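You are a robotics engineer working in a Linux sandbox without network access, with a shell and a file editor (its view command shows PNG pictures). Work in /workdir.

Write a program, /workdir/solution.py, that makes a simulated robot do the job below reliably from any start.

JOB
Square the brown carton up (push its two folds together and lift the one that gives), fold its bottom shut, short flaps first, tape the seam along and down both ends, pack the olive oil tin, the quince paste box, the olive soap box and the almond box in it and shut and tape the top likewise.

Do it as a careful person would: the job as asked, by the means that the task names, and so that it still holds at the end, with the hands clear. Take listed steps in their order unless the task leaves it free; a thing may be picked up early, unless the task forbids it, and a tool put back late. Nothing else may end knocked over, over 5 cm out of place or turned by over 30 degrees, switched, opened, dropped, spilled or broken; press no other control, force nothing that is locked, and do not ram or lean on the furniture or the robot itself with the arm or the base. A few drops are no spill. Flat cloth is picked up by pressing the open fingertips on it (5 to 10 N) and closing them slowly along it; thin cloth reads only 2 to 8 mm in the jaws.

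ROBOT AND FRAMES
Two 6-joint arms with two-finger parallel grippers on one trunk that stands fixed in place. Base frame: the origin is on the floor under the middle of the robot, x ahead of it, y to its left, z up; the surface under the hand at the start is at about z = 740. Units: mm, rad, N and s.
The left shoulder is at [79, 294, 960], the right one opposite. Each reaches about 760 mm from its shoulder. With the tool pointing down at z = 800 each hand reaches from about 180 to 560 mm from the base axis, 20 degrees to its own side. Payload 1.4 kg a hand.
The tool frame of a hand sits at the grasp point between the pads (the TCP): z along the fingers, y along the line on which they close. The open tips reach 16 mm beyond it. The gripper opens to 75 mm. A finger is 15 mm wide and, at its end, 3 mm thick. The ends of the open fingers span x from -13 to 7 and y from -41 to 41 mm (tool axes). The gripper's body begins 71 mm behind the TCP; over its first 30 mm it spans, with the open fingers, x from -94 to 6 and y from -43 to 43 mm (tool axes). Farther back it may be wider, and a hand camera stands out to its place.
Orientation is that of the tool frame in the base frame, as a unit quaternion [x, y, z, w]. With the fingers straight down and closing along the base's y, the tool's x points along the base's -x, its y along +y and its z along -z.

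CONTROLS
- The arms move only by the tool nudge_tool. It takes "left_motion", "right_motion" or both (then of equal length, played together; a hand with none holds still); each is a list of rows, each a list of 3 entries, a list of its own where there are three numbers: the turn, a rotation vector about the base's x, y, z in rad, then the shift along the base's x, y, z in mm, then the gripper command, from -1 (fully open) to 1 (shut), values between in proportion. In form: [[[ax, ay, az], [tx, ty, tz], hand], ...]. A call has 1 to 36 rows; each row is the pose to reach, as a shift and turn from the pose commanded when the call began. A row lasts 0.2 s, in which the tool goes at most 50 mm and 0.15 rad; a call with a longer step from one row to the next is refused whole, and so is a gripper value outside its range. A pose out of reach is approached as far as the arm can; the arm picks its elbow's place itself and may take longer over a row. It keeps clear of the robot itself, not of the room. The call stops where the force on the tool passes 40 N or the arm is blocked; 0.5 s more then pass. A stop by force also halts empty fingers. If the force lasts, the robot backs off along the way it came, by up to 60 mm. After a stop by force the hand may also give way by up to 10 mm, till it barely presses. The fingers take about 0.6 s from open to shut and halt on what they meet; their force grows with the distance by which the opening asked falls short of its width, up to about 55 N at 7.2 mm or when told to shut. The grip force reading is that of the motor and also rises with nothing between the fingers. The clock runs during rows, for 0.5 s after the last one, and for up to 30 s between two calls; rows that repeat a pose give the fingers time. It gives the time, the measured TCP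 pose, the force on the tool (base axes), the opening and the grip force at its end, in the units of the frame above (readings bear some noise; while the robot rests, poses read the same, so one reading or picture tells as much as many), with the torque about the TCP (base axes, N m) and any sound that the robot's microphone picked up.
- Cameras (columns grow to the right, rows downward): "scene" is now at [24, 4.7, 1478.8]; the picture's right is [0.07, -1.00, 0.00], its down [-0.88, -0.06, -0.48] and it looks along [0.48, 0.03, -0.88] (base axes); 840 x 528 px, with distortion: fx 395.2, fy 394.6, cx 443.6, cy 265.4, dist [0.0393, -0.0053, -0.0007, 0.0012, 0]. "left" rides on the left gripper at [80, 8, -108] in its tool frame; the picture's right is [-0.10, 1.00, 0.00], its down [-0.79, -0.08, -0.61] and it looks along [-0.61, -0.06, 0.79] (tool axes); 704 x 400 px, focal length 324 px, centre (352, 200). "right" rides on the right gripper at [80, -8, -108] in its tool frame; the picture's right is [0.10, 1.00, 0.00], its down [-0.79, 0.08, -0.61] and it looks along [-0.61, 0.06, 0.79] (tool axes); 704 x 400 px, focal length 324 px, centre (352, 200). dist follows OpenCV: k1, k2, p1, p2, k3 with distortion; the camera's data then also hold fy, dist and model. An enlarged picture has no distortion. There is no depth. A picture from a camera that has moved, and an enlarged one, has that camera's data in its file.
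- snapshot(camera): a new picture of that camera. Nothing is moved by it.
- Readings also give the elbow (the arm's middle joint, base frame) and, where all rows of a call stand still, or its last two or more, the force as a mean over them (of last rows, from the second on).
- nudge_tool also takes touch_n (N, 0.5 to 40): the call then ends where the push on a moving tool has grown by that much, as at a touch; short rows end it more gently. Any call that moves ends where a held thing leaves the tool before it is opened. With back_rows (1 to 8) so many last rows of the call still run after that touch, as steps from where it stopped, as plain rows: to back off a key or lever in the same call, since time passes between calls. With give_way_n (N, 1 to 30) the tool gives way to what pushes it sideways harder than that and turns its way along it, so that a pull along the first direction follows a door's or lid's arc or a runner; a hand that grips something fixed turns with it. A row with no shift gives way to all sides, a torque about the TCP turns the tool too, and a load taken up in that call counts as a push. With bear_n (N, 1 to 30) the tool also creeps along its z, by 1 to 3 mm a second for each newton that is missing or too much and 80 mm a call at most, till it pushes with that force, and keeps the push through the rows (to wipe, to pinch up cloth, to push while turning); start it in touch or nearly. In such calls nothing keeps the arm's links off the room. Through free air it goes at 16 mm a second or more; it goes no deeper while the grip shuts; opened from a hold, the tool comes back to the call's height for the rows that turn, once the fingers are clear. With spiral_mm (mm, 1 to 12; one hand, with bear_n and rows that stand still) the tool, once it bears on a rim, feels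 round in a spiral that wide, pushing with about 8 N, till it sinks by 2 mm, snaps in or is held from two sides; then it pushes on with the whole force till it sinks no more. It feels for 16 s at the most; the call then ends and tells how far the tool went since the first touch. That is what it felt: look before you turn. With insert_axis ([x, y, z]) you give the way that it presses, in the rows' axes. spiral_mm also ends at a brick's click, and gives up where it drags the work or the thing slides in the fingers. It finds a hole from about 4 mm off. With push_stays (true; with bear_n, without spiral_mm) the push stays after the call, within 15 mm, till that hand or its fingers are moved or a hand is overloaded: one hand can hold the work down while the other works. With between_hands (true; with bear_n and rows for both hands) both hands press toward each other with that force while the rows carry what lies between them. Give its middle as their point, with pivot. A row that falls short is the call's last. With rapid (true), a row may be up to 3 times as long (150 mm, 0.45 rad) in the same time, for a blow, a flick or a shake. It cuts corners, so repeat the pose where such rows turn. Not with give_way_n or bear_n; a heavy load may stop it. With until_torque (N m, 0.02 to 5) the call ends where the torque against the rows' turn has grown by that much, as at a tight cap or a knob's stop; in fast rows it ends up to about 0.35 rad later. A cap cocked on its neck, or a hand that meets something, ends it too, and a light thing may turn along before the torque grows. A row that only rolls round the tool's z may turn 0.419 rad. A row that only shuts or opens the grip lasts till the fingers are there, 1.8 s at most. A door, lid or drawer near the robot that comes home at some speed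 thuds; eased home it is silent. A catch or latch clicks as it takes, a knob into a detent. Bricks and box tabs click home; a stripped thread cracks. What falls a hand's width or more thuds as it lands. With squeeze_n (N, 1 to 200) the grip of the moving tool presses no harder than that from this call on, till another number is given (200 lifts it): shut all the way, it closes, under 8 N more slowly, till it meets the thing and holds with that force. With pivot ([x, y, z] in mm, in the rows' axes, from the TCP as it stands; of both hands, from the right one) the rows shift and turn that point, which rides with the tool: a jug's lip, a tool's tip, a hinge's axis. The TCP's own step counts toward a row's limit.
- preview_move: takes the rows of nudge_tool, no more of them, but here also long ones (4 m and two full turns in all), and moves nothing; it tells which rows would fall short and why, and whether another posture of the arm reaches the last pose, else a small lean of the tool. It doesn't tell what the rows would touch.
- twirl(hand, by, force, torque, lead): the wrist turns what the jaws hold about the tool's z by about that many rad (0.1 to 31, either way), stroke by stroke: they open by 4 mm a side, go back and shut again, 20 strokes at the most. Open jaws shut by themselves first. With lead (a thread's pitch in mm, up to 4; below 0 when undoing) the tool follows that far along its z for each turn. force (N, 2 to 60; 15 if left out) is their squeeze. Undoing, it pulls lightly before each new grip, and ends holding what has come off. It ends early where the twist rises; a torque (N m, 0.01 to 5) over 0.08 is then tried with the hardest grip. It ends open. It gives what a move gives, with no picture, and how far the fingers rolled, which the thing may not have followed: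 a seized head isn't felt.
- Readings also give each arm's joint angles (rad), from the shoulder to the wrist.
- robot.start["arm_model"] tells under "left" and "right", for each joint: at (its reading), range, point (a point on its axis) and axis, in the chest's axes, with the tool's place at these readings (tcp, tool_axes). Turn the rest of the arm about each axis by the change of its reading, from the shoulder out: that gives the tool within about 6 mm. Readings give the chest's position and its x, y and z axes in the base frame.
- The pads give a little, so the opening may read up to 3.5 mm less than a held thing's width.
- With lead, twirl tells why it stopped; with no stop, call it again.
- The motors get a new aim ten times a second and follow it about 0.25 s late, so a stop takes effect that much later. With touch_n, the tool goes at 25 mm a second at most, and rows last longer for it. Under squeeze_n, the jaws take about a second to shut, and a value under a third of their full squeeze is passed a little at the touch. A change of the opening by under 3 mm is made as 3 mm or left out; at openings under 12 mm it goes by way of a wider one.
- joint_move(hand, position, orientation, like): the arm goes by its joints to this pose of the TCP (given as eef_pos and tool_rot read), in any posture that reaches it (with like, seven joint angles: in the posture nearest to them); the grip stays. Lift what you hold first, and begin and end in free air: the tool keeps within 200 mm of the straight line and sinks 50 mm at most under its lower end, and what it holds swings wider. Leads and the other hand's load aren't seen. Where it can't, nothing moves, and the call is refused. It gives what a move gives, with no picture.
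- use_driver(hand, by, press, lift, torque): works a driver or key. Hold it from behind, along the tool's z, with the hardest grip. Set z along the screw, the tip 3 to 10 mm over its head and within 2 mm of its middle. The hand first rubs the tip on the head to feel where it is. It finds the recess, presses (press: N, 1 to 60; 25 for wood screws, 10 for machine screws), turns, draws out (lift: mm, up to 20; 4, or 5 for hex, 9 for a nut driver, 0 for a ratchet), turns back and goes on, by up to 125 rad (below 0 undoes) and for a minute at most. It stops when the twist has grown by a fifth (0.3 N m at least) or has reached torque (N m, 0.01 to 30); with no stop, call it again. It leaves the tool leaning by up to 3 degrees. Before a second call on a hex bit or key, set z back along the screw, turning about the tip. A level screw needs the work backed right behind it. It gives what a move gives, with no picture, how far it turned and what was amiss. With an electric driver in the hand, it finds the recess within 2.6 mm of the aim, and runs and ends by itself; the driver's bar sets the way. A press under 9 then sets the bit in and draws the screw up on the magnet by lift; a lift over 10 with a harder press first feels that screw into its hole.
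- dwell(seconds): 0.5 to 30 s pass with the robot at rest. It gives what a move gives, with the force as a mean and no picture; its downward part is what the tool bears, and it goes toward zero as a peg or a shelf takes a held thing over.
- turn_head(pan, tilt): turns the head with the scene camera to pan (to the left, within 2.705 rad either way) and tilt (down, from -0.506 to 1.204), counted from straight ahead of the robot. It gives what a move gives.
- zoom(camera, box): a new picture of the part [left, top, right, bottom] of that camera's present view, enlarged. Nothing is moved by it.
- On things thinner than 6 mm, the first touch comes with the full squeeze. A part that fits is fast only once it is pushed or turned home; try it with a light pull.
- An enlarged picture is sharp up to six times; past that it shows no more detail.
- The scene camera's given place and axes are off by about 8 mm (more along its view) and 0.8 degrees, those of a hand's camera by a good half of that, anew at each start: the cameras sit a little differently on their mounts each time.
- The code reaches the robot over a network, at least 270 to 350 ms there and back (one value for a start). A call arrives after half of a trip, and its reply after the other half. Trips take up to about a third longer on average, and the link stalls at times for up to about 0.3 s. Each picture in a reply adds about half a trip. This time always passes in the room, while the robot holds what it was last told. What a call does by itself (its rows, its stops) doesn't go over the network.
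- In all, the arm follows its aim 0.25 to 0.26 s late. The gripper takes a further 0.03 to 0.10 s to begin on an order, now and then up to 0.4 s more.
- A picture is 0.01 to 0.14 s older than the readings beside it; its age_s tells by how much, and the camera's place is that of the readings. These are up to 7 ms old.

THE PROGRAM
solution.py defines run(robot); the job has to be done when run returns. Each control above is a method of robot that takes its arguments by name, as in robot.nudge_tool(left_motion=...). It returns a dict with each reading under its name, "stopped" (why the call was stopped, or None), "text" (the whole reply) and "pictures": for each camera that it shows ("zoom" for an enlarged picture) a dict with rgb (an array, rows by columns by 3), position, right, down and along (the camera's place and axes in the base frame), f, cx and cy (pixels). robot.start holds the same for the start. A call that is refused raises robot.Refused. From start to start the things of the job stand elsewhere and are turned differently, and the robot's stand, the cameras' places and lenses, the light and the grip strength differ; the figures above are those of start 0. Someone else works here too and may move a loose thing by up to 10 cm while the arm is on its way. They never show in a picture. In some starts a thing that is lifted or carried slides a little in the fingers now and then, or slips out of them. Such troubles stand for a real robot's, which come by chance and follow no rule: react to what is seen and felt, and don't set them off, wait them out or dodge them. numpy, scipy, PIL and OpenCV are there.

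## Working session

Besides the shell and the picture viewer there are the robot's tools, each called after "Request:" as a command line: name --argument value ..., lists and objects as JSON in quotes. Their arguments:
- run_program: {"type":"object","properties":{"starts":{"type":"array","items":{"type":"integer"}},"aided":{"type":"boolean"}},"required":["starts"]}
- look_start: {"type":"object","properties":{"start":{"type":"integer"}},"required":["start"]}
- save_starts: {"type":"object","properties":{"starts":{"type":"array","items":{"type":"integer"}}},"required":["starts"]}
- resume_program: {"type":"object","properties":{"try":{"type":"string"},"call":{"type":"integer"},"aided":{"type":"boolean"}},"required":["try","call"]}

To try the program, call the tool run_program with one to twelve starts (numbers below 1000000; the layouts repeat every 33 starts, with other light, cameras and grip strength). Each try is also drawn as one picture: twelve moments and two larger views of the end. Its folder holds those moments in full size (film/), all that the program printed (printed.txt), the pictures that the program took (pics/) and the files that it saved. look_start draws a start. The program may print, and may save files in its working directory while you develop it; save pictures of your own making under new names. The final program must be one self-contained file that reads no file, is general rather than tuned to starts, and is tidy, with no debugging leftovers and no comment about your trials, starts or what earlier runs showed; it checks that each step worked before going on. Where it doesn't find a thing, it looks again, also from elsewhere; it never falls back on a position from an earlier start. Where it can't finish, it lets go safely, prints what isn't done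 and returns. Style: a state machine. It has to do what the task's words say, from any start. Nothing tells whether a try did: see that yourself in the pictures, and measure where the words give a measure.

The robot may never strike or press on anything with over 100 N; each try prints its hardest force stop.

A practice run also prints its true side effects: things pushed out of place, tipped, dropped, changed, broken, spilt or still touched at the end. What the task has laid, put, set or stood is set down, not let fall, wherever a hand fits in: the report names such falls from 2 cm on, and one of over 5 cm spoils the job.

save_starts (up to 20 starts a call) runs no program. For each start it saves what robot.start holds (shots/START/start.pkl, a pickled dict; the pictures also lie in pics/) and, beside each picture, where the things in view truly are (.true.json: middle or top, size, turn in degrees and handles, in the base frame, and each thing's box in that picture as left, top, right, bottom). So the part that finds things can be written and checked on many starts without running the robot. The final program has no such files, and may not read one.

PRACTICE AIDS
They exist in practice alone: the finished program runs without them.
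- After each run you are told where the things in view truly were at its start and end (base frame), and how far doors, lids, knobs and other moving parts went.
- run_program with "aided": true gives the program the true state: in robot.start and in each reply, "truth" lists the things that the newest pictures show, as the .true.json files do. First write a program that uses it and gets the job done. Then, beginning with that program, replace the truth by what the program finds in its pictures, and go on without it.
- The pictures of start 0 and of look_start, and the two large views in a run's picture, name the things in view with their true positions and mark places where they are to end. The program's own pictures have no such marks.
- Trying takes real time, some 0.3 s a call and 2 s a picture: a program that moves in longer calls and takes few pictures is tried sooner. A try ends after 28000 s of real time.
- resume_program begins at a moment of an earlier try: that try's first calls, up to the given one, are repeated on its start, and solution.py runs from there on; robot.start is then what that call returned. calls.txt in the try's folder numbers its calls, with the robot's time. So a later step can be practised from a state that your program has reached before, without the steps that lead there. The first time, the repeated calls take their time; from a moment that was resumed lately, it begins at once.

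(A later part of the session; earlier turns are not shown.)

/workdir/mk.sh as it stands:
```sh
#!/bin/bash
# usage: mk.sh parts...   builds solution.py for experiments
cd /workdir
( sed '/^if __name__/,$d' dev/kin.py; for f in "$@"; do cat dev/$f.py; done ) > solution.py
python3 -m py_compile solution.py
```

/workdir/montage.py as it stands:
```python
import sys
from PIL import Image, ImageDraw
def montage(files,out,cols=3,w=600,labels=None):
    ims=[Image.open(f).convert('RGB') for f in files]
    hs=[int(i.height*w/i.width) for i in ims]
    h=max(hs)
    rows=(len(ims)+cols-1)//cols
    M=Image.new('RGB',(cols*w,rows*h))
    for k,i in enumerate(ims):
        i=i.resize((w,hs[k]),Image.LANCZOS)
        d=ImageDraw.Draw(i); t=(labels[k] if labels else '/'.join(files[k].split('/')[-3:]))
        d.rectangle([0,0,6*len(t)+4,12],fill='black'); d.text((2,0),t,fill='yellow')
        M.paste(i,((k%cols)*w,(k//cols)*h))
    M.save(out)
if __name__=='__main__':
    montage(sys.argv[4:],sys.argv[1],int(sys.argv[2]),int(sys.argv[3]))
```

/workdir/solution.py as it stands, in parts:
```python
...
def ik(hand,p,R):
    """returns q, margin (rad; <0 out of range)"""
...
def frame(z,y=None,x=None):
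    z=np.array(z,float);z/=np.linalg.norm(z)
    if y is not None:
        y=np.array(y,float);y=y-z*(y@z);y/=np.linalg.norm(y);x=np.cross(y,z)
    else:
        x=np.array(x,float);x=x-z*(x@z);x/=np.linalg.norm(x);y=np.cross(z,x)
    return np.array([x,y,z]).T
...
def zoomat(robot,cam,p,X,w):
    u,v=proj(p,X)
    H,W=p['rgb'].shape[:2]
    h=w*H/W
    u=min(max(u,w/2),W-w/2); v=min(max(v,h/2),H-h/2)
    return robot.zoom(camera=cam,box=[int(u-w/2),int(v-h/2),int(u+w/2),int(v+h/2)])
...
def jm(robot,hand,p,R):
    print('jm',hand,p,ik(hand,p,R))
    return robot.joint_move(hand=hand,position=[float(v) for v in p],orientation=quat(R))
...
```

Request:
run_program --starts '[15]' --aided true

```text
start 15: the program ran to its end; ended at 16 s after 16 calls; force stops 0; side effects: none; picture: runs/006_start15/film.png
truly, at the start (base frame, mm): brown carton middle [499.0, -145.0, 742.0], turned -78.0 degrees; olive oil tin middle [472.0, 95.0, 759.0], turned -105.0 degrees; brown carton inside top [456.0, -154.0, 818.0], turned -78.0 degrees; quince paste box middle [337.0, 92.0, 756.0], turned -58.0 degrees; olive soap box middle [465.0, 252.0, 755.0], turned 21.0 degrees; almond box middle [669.0, 17.0, 759.0], turned 164.0 degrees; brown carton front bottom flap middle [412.0, -163.0, 742.0], turned to 0.0 degrees (shut 90.0, open 0.0); brown carton left bottom flap middle [409.0, -128.0, 748.0], turned to 0.0 degrees (shut 90.0, open 0.0); brown carton back bottom flap middle [443.0, -310.0, 751.0], turned to 0.0 degrees (shut 90.0, open 0.0); brown carton left wall middle [492.0, -110.0, 748.0], turned to 2.0 degrees (shut 90.0, open 0.0); brown carton back wall middle [530.0, -291.0, 751.0], turned to 178.0 degrees (shut 90.0, open 0.0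); brown carton left top flap middle [575.0, -93.0, 748.0], turned to 0.0 degrees (shut 90.0, open 0.0); brown carton front top flap middle [586.0, -126.0, 742.0], turned to 0.0 degrees (shut 90.0, open 0.0); brown carton back top flap middle [617.0, -273.0, 751.0], turned to 0.0 degrees (shut 90.0, open 0.0); green tape gun middle [526.0, -522.0, 769.0], turned 30.0 degrees
truly, at the end (base frame, mm): brown carton middle [499.0, -145.0, 742.0], turned -78.0 degrees; olive oil tin middle [472.0, 95.0, 759.0], turned -105.0 degrees; brown carton inside top [456.0, -154.0, 818.0], turned -78.0 degrees; quince paste box middle [337.0, 92.0, 756.0], turned -58.0 degrees; olive soap box middle [465.0, 252.0, 755.0], turned 21.0 degrees; almond box middle [669.0, 17.0, 759.0], turned 164.0 degrees; green tape gun middle [515.0, -535.0, 769.0], turned 42.0 degrees; brown carton back bottom flap middle [443.0, -310.0, 751.0], turned to 0.0 degrees (shut 90.0, open 0.0); brown carton back wall middle [530.0, -291.0, 751.0], turned to 178.0 degrees (shut 90.0, open 0.0); brown carton back top flap middle [617.0, -273.0, 751.0], turned to 0.0 degrees (shut 90.0, open 0.0); brown carton left bottom flap middle [409.0, -128.0, 748.0], turned to 0.0 degrees (shut 90.0, open 0.0); brown carton left wall middle [492.0, -110.0, 748.0], turned to 2.0 degrees (shut 90.0, open 0.0); brown carton front bottom flap middle [412.0, -163.0, 742.0], turned to 0.0 degrees (shut 90.0, open 0.0); brown carton left top flap middle [575.0, -93.0, 748.0], turned to 0.0 degrees (shut 90.0, open 0.0)
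truly, parts that move: brown carton front bottom flap turns from 90 (shut) to 0 (open) degrees: 0 at the start, 0 to 0 on the way, 0 at the end; brown carton left bottom flap turns from 90 (shut) to 0 (open) degrees: 0 at the start, 0 to 0 on the way, 0 at the end; brown carton back bottom flap turns from 90 (shut) to 0 (open) degrees: 0 at the start, 0 to 0 on the way, 0 at the end; brown carton left wall turns from 90 (shut) to 0 (open) degrees: 2 at the start, 2 to 2 on the way, 2 at the end; brown carton back wall turns from 90 (shut) to 0 (open) degrees: 178 at the start, 178 to 178 on the way, 178 at the end; brown carton left top flap turns from 90 (shut) to 0 (open) degrees: 0 at the start, 0 to 0 on the way, 0 at the end; brown carton front top flap turns from 90 (shut) to 0 (open) degrees: 0 at the start, 0 to 0 on the way, 0 at the end; brown carton back top flap turns from 90 (shut) to 0 (open) degrees: 0 at the start, 0 to 0 on the way, 0 at the end
 0.01240809]), np.float64(0.21173056592063966))
[560, -490, 1020] (np.float64(0.30789989490422354), array([ 549.63627007, -478.01615097,  886.29517412]), array([[ 0.04413522, -0.99896794,  0.01072992],
       [-0.8540186 , -0.04329978, -0.51843742],
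       [ 0.51836696,  0.0137178 , -0.85504825]]))
jm right [ 549.63627007 -478.01615097  886.29517412] (array([-0.11113126,  0.94123245,  1.01291957,  1.10789426,  2.11069531,
       -1.75110011]), np.float64(0.30789989490422354))
[635, -465, 980] (np.float64(0.14386202770243983), array([ 629.22097458, -448.51974366,  846.497176  ]), array([[ 0.18752444, -0.96959612,  0.15721943],
       [-0.85375774, -0.24003985, -0.46203744],
       [ 0.48572864, -0.04758399, -0.87281353]]))
jm right [ 629.22097458 -448.51974366  846.497176  ] (array([-0.0637058 ,  1.22440917,  0.61425333,  1.09262171,  2.03878392,
       -1.91513797]), np.float64(0.14386202770243983))
[560, -330, 900] (np.float64(0.8747170579534793), array([ 606.36178452, -442.59596482,  842.54798836]), array([[ 0.0040783 ,  0.93166945,  0.36328419],
       [ 0.91640367,  0.14191925, -0.37425023],
       [-0.40023453,  0.33444127, -0.85320652]]))
jm right [ 606.36178452 -442.59596482  842.54798836] (array([-0.24350149,  0.87131362,  1.18898241,  0.6025781 ,  1.85003208,
        1.18428294]), np.float64(0.8747170579534793))
[520, -470, 930] None
[600, -600, 920] (np.float64(-0.07039372877655792), array([ 606.44851857, -488.10610414,  845.39321292]), array([[ 0.23892951, -0.92189943,  0.30498218],
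       [-0.92523448, -0.12081631,  0.35964507],
       [-0.29470977, -0.36810985, -0.88183972]]))
[450, -560, 1000] (np.float64(0.5705468786935382), array([ 457.0858501 , -556.68001157,  865.58732052]), array([[-0.37307684, -0.9167395 , -0.14283686],
       [-0.74185737,  0.38720709, -0.54746535],
       [ 0.55719056, -0.09828206, -0.82454795]]))
jm right [ 457.0858501  -556.68001157  865.58732052] (array([-0.2952675 ,  0.84239993,  1.30627133,  0.96545312,  2.17163971,
       -1.44476497]), np.float64(0.5705468786935382))
[380, -450, 900] (np.float64(1.2097235054422346), array([ 429.14073637, -561.36596783,  842.46036811]), array([[-0.08303687,  0.94251514,  0.32368209],
       [ 0.90133881,  0.20957787, -0.37903228],
       [-0.42508026,  0.26027357, -0.86692816]]))
jm right [ 429.14073637 -561.36596783  842.46036811] (array([-0.6410231 ,  0.48123213,  1.84427649,  0.30505703,  1.68124218,
        0.74350997]), np.float64(1.2097235054422346))
[690, -360, 930] None
```

```bash
cd /workdir; ls runs/006_start15/pics/*.png; python3 montage.py m.png 2 800 runs/006_start15/pics/0{03,04,06,07,09,10,12,13,15,16}*.png
```

```text
runs/006_start15/pics/000_left.png
runs/006_start15/pics/000_right.png
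runs/006_start15/pics/000_scene.png
runs/006_start15/pics/003_right.png
runs/006_start15/pics/004_zoom.png
runs/006_start15/pics/007_right.png
runs/006_start15/pics/008_zoom.png
runs/006_start15/pics/010_right.png
runs/006_start15/pics/011_zoom.png
runs/006_start15/pics/014_right.png
runs/006_start15/pics/015_zoom.png
runs/006_start15/pics/017_right.png
runs/006_start15/pics/018_zoom.pngTraceback (most recent call last):
  File "/workdir/montage.py", line 16, in <module>
    montage(sys.argv[4:],sys.argv[1],int(sys.argv[2]),int(sys.argv[3]))
    ~~~~~~~^^^^^^^^^^^^^^^^^^^^^^^^^^^^^^^^^^^^^^^^^^^^^^^^^^^^^^^^^^^^
  File "/workdir/montage.py", line 4, in montage
    ims=[Image.open(f).convert('RGB') for f in files]
         ~~~~~~~~~~^^^
    fp = builtins.open(filename, "rb")
FileNotFoundError: [Errno 2] No such file or directory: 'runs/006_start15/pics/006*.png'
```

View /workdir/m.png

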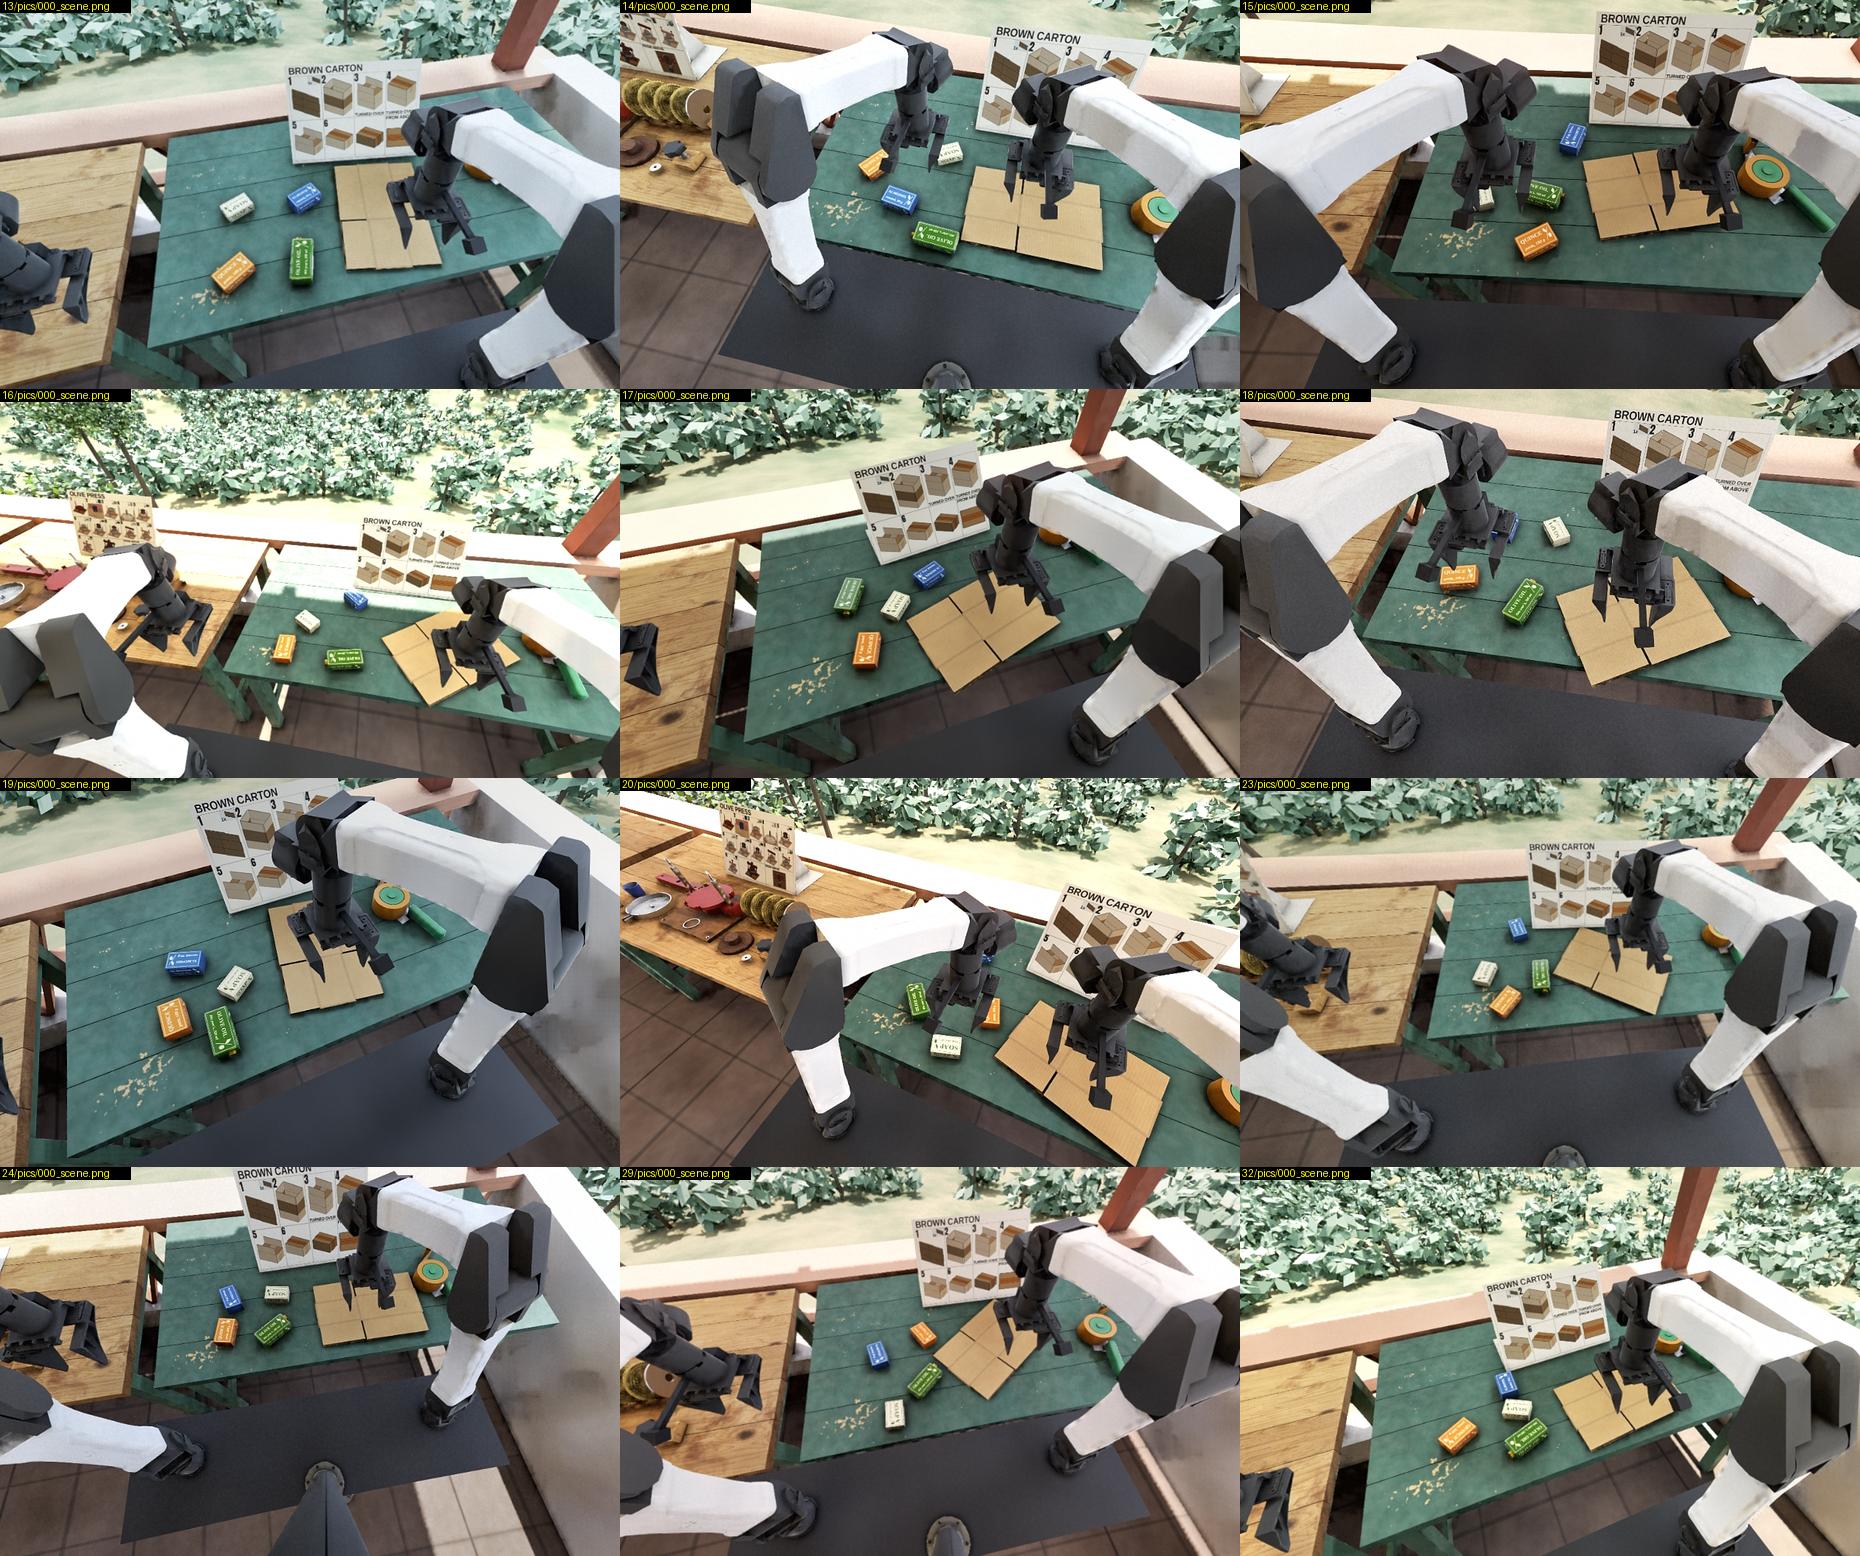

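```bash
cd /workdir; python3 montage.py m.png 2 704 $(ls runs/006_start15/pics/*.png | grep -v 000_)
```

```text
(no output)
```

View /workdir/m.png

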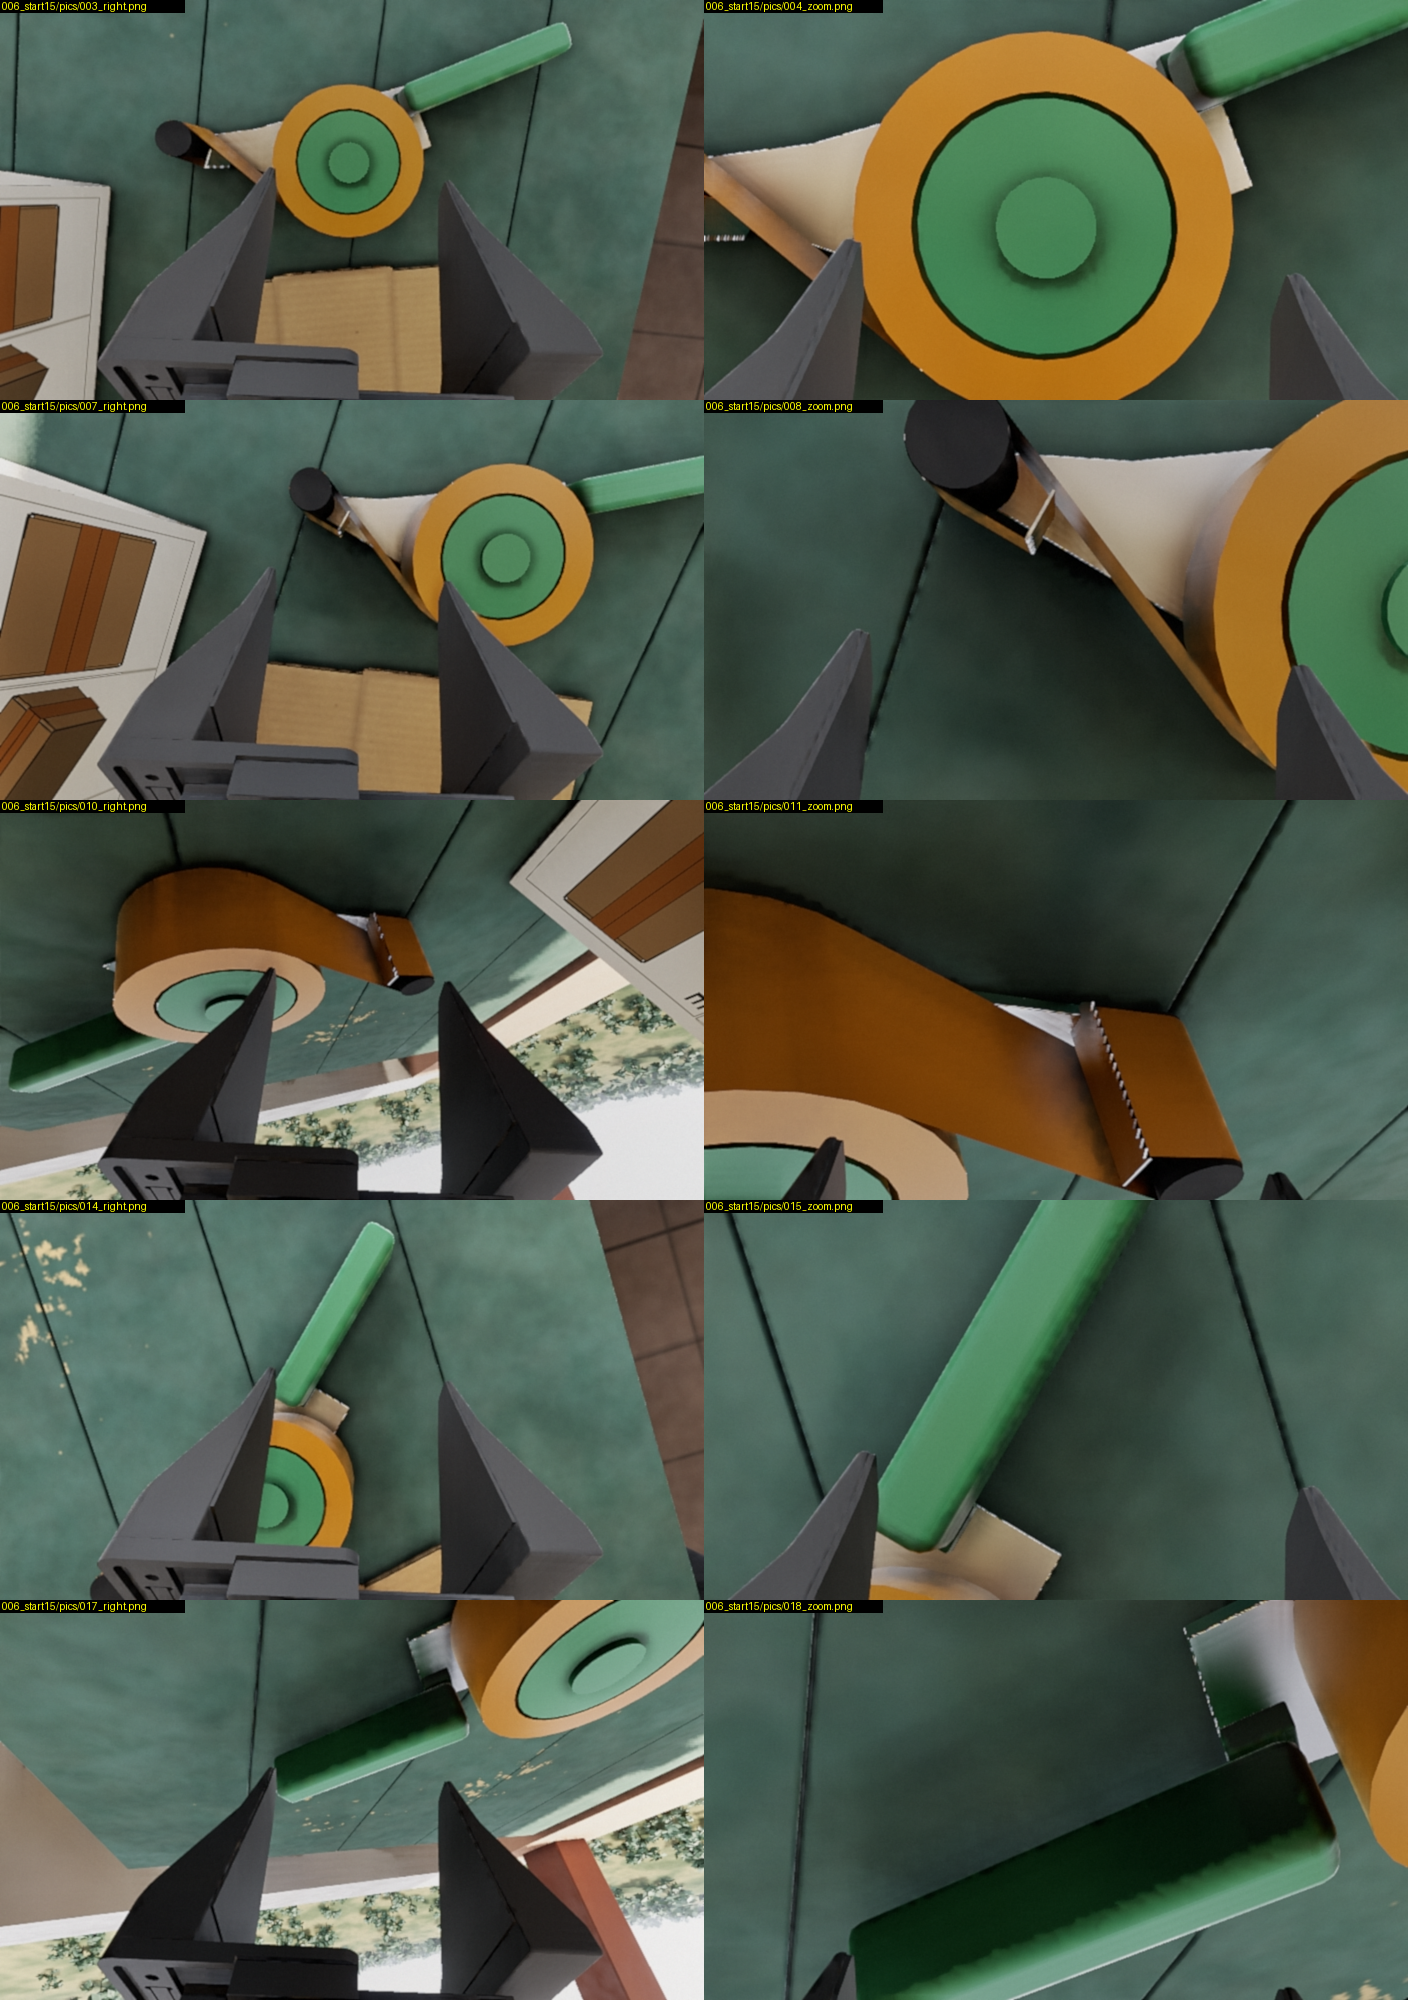

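```bash
cd /workdir; cat > dev/vis.py <<'E'
import numpy as np, cv2, json, pickle
from PIL import Image
def load(path):
    p=json.load(open(path.replace('.png','.json'))); p['rgb']=np.array(Image.open(path).convert('RGB')); return p
def project(p,X):
    d=np.asarray(X,float)-np.array(p['position'])
    z=d@np.array(p['along']); x=d@np.array(p['right'])/z; y=d@np.array(p['down'])/z
    if p.get('dist'):
        k1,k2,p1,p2,k3=p['dist']; r=x*x+y*y; s=1+k1*r+k2*r*r+k3*r**3
        x,y=x*s+2*p1*x*y+p2*(r+2*x*x), y*s+p1*(r+2*y*y)+2*p2*x*y
        x=np.where(r>4,1e3,x)
    x=np.where(z>0,x,1e3)
    return np.stack([p['cx']+p['f']*x,p['cy']+p.get('fy',p['f'])*y],-1)
def ray(p,uv):
    uv=np.asarray(uv,float).reshape(-1,1,2)
    K=np.array([[p['f'],0,p['cx']],[0,p.get('fy',p['f']),p['cy']],[0,0,1]])
    n=cv2.undistortPoints(uv,K,np.array(p.get('dist') or [0,0,0,0,0],float)).reshape(-1,2)
    return n[:,:1]*p['right']+n[:,1:]*p['down']+np.array(p['along'])
def onplane(p,uv,z):
    d=ray(p,uv); o=np.array(p['position']); return o+d*((z-o[2])/d[:,2:])
def topview(p,z=740,x0=100,x1=950,y0=-800,y1=550,res=2.0):
    xs=np.arange(x1,x0,-res); ys=np.arange(y1,y0,-res)
    X=np.stack(list(np.meshgrid(xs,ys,indexing='ij'))+[np.full((len(xs),len(ys)),z)],-1)
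    uv=project(p,X).astype(np.float32)
    return cv2.remap(p['rgb'],uv[...,0],uv[...,1],cv2.INTER_LINEAR)
E
python3 - <<'E'
import sys; sys.path.insert(0,'dev')
from vis import *
T=[]
for i in range(33):
    p=load(f'shots/{i}/pics/000_scene.png')
    t=topview(p,res=3.4)
    for x in range(200,950,200): cv2.line(t,(0,int((950-x)/3.4)),(999,int((950-x)/3.4)),(255,255,0),1)
    for y in range(-600,550,200): cv2.line(t,(int((550-y)/3.4),0),(int((550-y)/3.4),999),(255,255,0) if y else (255,0,0),1)
    cv2.putText(t,str(i),(5,20),0,0.7,(255,0,255),2)
    T.append(t)
T+= [T[0]*0]*2
M=np.vstack([np.hstack(T[k*5:k*5+5]) for k in range(7)])
Image.fromarray(M).save('m.png');print(M.shape)
E
```

```text
(1750, 1990, 3)
```

View /workdir/m.png

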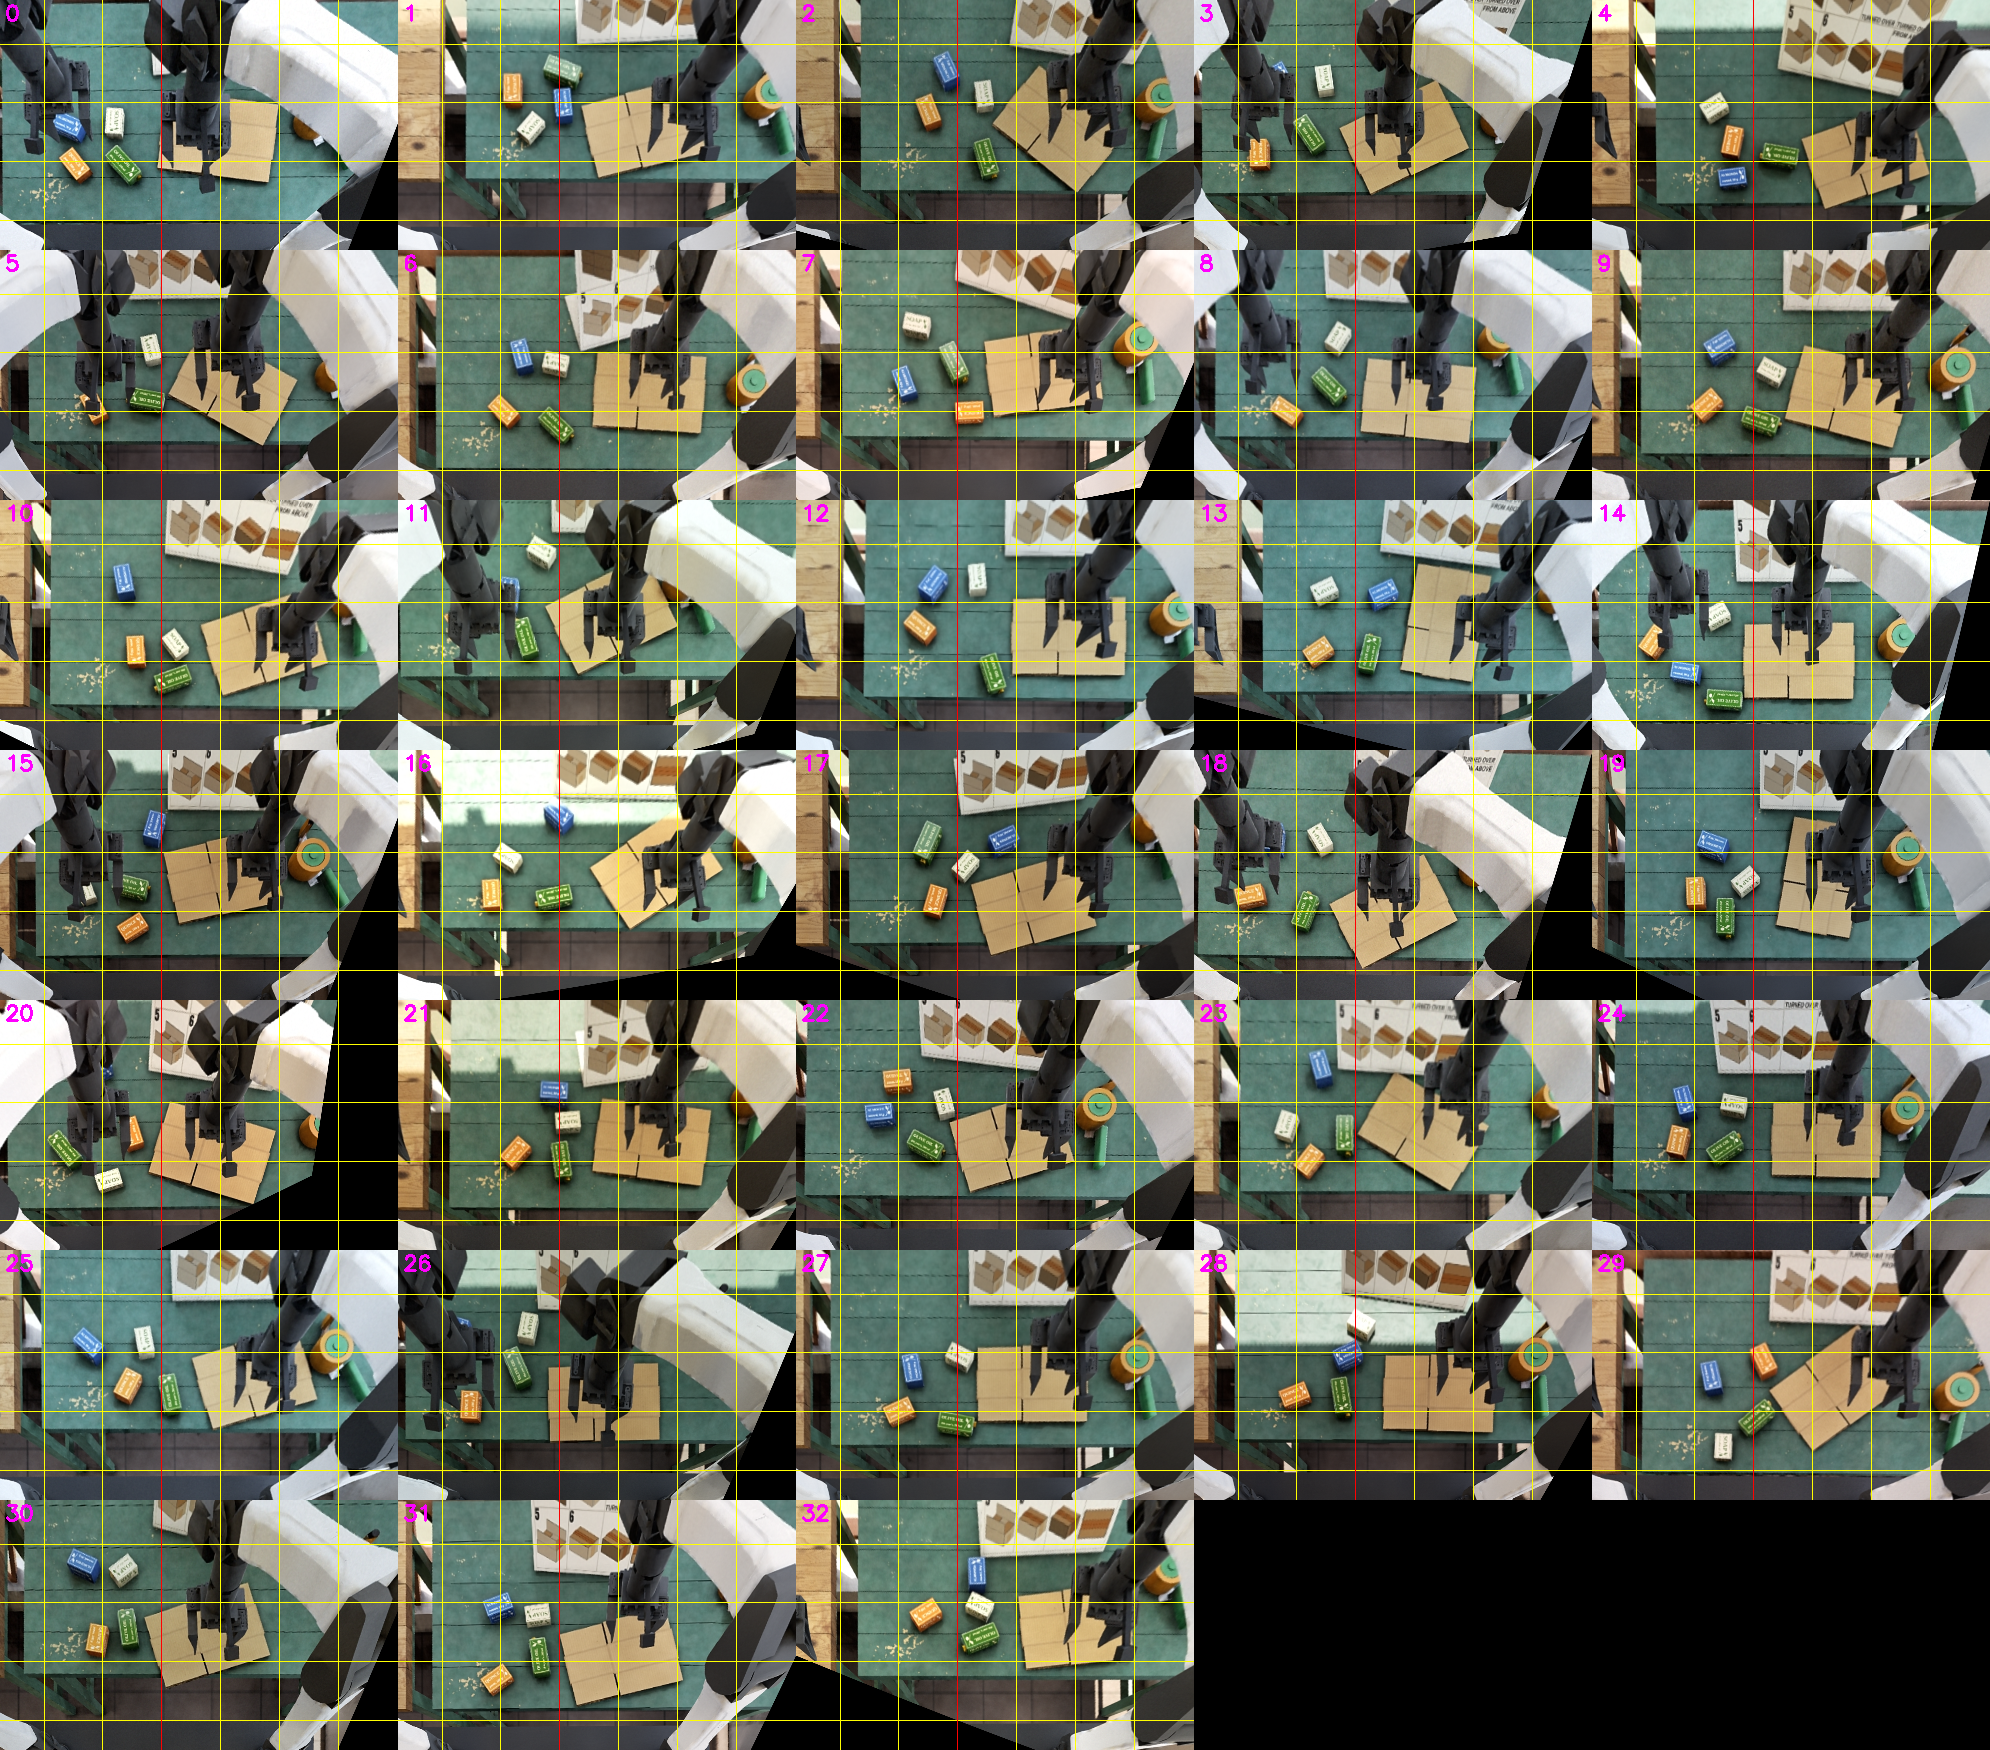

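```bash
cd /workdir; cat > dev/e1.py <<'E'
def run(robot):
    s=robot.start
    t0=time.time()
    r=robot.nudge_tool(right_motion=[[[0,0,0],[0,0,20],1]]*4)
    print(r['text'],list(r),list(r['pictures']),time.time()-t0)
    r=robot.preview_move(right_motion=[[[0,0,0],[0,0,20],1]])
    print(r['text'])
    robot.joint_move(hand='left',position=[300,400,950],orientation=[0,1,0,0])
    for R,g in [(frame([0.3,1,0.1],y=[-0.6,0,0.8]),1),(frame([0.3,1,0.1],x=[0.6,0,-0.8]),1),(frame([0.3,1,0.1],x=[0.6,0,-0.8]),-1)]:
        try: r=jm(robot,'right',[350,80,1050],R)
        except robot.Refused as e: print(e); continue
        t0=time.time()
        r=robot.nudge_tool(right_motion=[[[0,0,0],[0,0,0],g]]*3)
        print(time.time()-t0,r['right_eef_pos'],r['right_tool_rot'])
        r=robot.snapshot(camera='scene')
        print(time.time()-t0)
        zoomat(robot,'scene',r['pictures']['scene'],np.array([350,80,1050])-R[:,2]*110,380)
E
./mk.sh head e1; python3 - <<'E'
exec(open('/workdir/solution.py').read())
for R in [frame([0.3,1,0.1],y=[-0.6,0,0.8]),frame([0.3,1,0.1],x=[0.6,0,-0.8])]: print(ik('right',[350,80,1050],R))
E
```

```text
(array([ 0.64739585,  0.23936558,  2.28866505, -1.07538866,  0.9421839 ,
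        1.02503594]), np.float64(0.4606113388493873))
(array([ 0.80424264,  0.09523929,  2.40707286, -1.03881404,  1.09804152,
       -0.56644362]), np.float64(0.49718596301263984))
```

Request:
run_program --starts '[14]'

```text
start 14: the program ran to its end; ended at 16 s after 15 calls; force stops 0; side effects: none; picture: runs/007_start14/film.png
truly, at the start (base frame, mm): brown carton middle [400.0, -75.0, 742.0], turned -90.0 degrees; olive oil tin middle [264.0, 101.0, 759.0], turned 86.0 degrees; brown carton inside top [355.0, -75.0, 818.0], turned -90.0 degrees; quince paste box middle [455.0, 331.0, 756.0], turned -35.0 degrees; olive soap box middle [545.0, 126.0, 755.0], turned 119.0 degrees; almond box middle [352.0, 225.0, 759.0], turned -99.0 degrees; brown carton front bottom flap middle [311.0, -75.0, 742.0], turned to 0.0 degrees (shut 90.0, open 0.0); brown carton left bottom flap middle [315.0, -40.0, 748.0], turned to 0.0 degrees (shut 90.0, open 0.0); brown carton left wall middle [400.0, -40.0, 748.0], turned to 2.0 degrees (shut 90.0, open 0.0); brown carton back bottom flap middle [311.0, -225.0, 751.0], turned to 0.0 degrees (shut 90.0, open 0.0); brown carton back wall middle [400.0, -225.0, 751.0], turned to 178.0 degrees (shut 90.0, open 0.0); brown carton left top flap middle [485.0, -40.0, 748.0], turned to 0.0 degrees (shut 90.0, open 0.0); brown carton front top flap middle [489.0, -75.0, 742.0], turned to 0.0 degrees (shut 90.0, open 0.0); brown carton back top flap middle [489.0, -225.0, 751.0], turned to 0.0 degrees (shut 90.0, open 0.0); green tape gun middle [424.0, -486.0, 769.0], turned 10.0 degrees
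truly, at the end (base frame, mm): brown carton middle [400.0, -75.0, 742.0], turned -90.0 degrees; olive oil tin middle [264.0, 101.0, 759.0], turned 86.0 degrees; brown carton inside top [355.0, -75.0, 818.0], turned -90.0 degrees; quince paste box middle [455.0, 331.0, 756.0], turned -35.0 degrees; olive soap box middle [545.0, 126.0, 755.0], turned 119.0 degrees; almond box middle [352.0, 225.0, 759.0], turned -99.0 degrees; brown carton left wall middle [400.0, -40.0, 748.0], turned to 2.0 degrees (shut 90.0, open 0.0); brown carton left bottom flap middle [315.0, -40.0, 748.0], turned to 0.0 degrees (shut 90.0, open 0.0); brown carton left top flap middle [485.0, -40.0, 748.0], turned to 0.0 degrees (shut 90.0, open 0.0); brown carton front bottom flap middle [311.0, -75.0, 742.0], turned to 0.0 degrees (shut 90.0, open 0.0); brown carton front top flap middle [489.0, -75.0, 742.0], turned to 0.0 degrees (shut 90.0, open 0.0); brown carton back wall middle [400.0, -225.0, 751.0], turned to 178.0 degrees (shut 90.0, open 0.0); brown carton back bottom flap middle [311.0, -225.0, 751.0], turned to 0.0 degrees (shut 90.0, open 0.0); brown carton back top flap middle [489.0, -225.0, 751.0], turned to 0.0 degrees (shut 90.0, open 0.0)
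truly, parts that move: brown carton front bottom flap turns from 90 (shut) to 0 (open) degrees: 0 at the start, 0 to 0 on the way, 0 at the end; brown carton left bottom flap turns from 90 (shut) to 0 (open) degrees: 0 at the start, 0 to 0 on the way, 0 at the end; brown carton left wall turns from 90 (shut) to 0 (open) degrees: 2 at the start, 2 to 2 on the way, 2 at the end; brown carton back bottom flap turns from 90 (shut) to 0 (open) degrees: 0 at the start, 0 to 0 on the way, 0 at the end; brown carton back wall turns from 90 (shut) to 0 (open) degrees: 178 at the start, 178 to 178 on the way, 178 at the end; brown carton left top flap turns from 90 (shut) to 0 (open) degrees: 0 at the start, 0 to 0 on the way, 0 at the end; brown carton front top flap turns from 90 (shut) to 0 (open) degrees: 0 at the start, 0 to 0 on the way, 0 at the end; brown carton back top flap turns from 90 (shut) to 0 (open) degrees: 0 at the start, 0 to 0 on the way, 0 at the end
t: 1.5
left_eef_pos: [358.5, 167.1, 952.7]
left_tool_rot: [0.002, 1.0, 0.003, 0.003]
left_contact_force: [0.3, 0.0, -1.1]
left_mean force: [0.1, -0.05, 0.12]
left_torque: [0.02, 0.03, 0.02]
left_grip_width: 75.0
left_grip_force: 0.0
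left_joint angles: [0.374, 0.367, 0.0, 1.497, 1.272, 1.578, 0.37]
left_elbow: [167.0, 257.9, 1205.8]
right_eef_pos: [321.6, -94.3, 970.9]
right_tool_rot: [-0.001, 1.0, -0.002, 0.005]
right_contact_force: [-0.3, 0.1, -0.1]
right_mean force: [-0.38, -0.61, -0.61]
right_torque: [0.04, 0.0, 0.02]
right_grip_width: 0.0
right_grip_force: 42.1
right_joint angles: [0.597, 0.367, 0.0, 1.424, 1.344, 1.58, 0.593]
right_elbow: [154.9, -235.8, 1206.0]
right joints allow a turn about the tool's z of: [1.396, -2.793]
chest position: [0.0, -0.0, 960.0]
chest axes: [[1.0, 0.0, 0.0], [0.0, 1.0, 0.0], [0.0, 0.0, 1.0]]
head pan, tilt: [0.211, 1.082] ['stopped', 'text', 't', 'left_eef_pos', 'left_tool_rot', 'left_contact_force', 'left_mean force', 'left_torque', 'left_grip_width', 'left_grip_force', 'left_joint angles', 'left_elbow', 'right_eef_pos', 'right_tool_rot', 'right_contact_force', 'right_mean force', 'right_torque', 'right_grip_width', 'right_grip_force', 'right_joint angles', 'right_elbow', "right joints allow a turn about the tool's z of", 'chest position', 'chest axes', 'head pan, tilt', 'pictures'] [] 0.9707188606262207
every row is in reach
jm right [350, 80, 1050] (array([ 0.64739585,  0.23936558,  2.28866505, -1.07538866,  0.9421839 ,
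        1.02503594]), np.float64(0.4606113388493873))
1.217395305633545 [354.3, 80.3, 1047.9] [-0.106, 0.666, 0.663, 0.326]
2.1796762943267822
jm right [350, 80, 1050] (array([ 0.80424264,  0.09523929,  2.40707286, -1.03881404,  1.09804152,
       -0.56644362]), np.float64(0.49718596301263984))
0.9780750274658203 [352.1, 81.3, 1048.1] [-0.546, 0.394, 0.243, 0.699]
1.9747788906097412
jm right [350, 80, 1050] (array([ 0.80424264,  0.09523929,  2.40707286, -1.03881404,  1.09804152,
       -0.56644362]), np.float64(0.49718596301263984))
1.0465877056121826 [351.7, 80.7, 1048.8] [-0.545, 0.394, 0.243, 0.699]
1.973459005355835
```

```bash
cd /workdir; python3 montage.py m.png 2 840 $(ls runs/007_start14/pics/*zoom.png)
```

```text
(no output)
```

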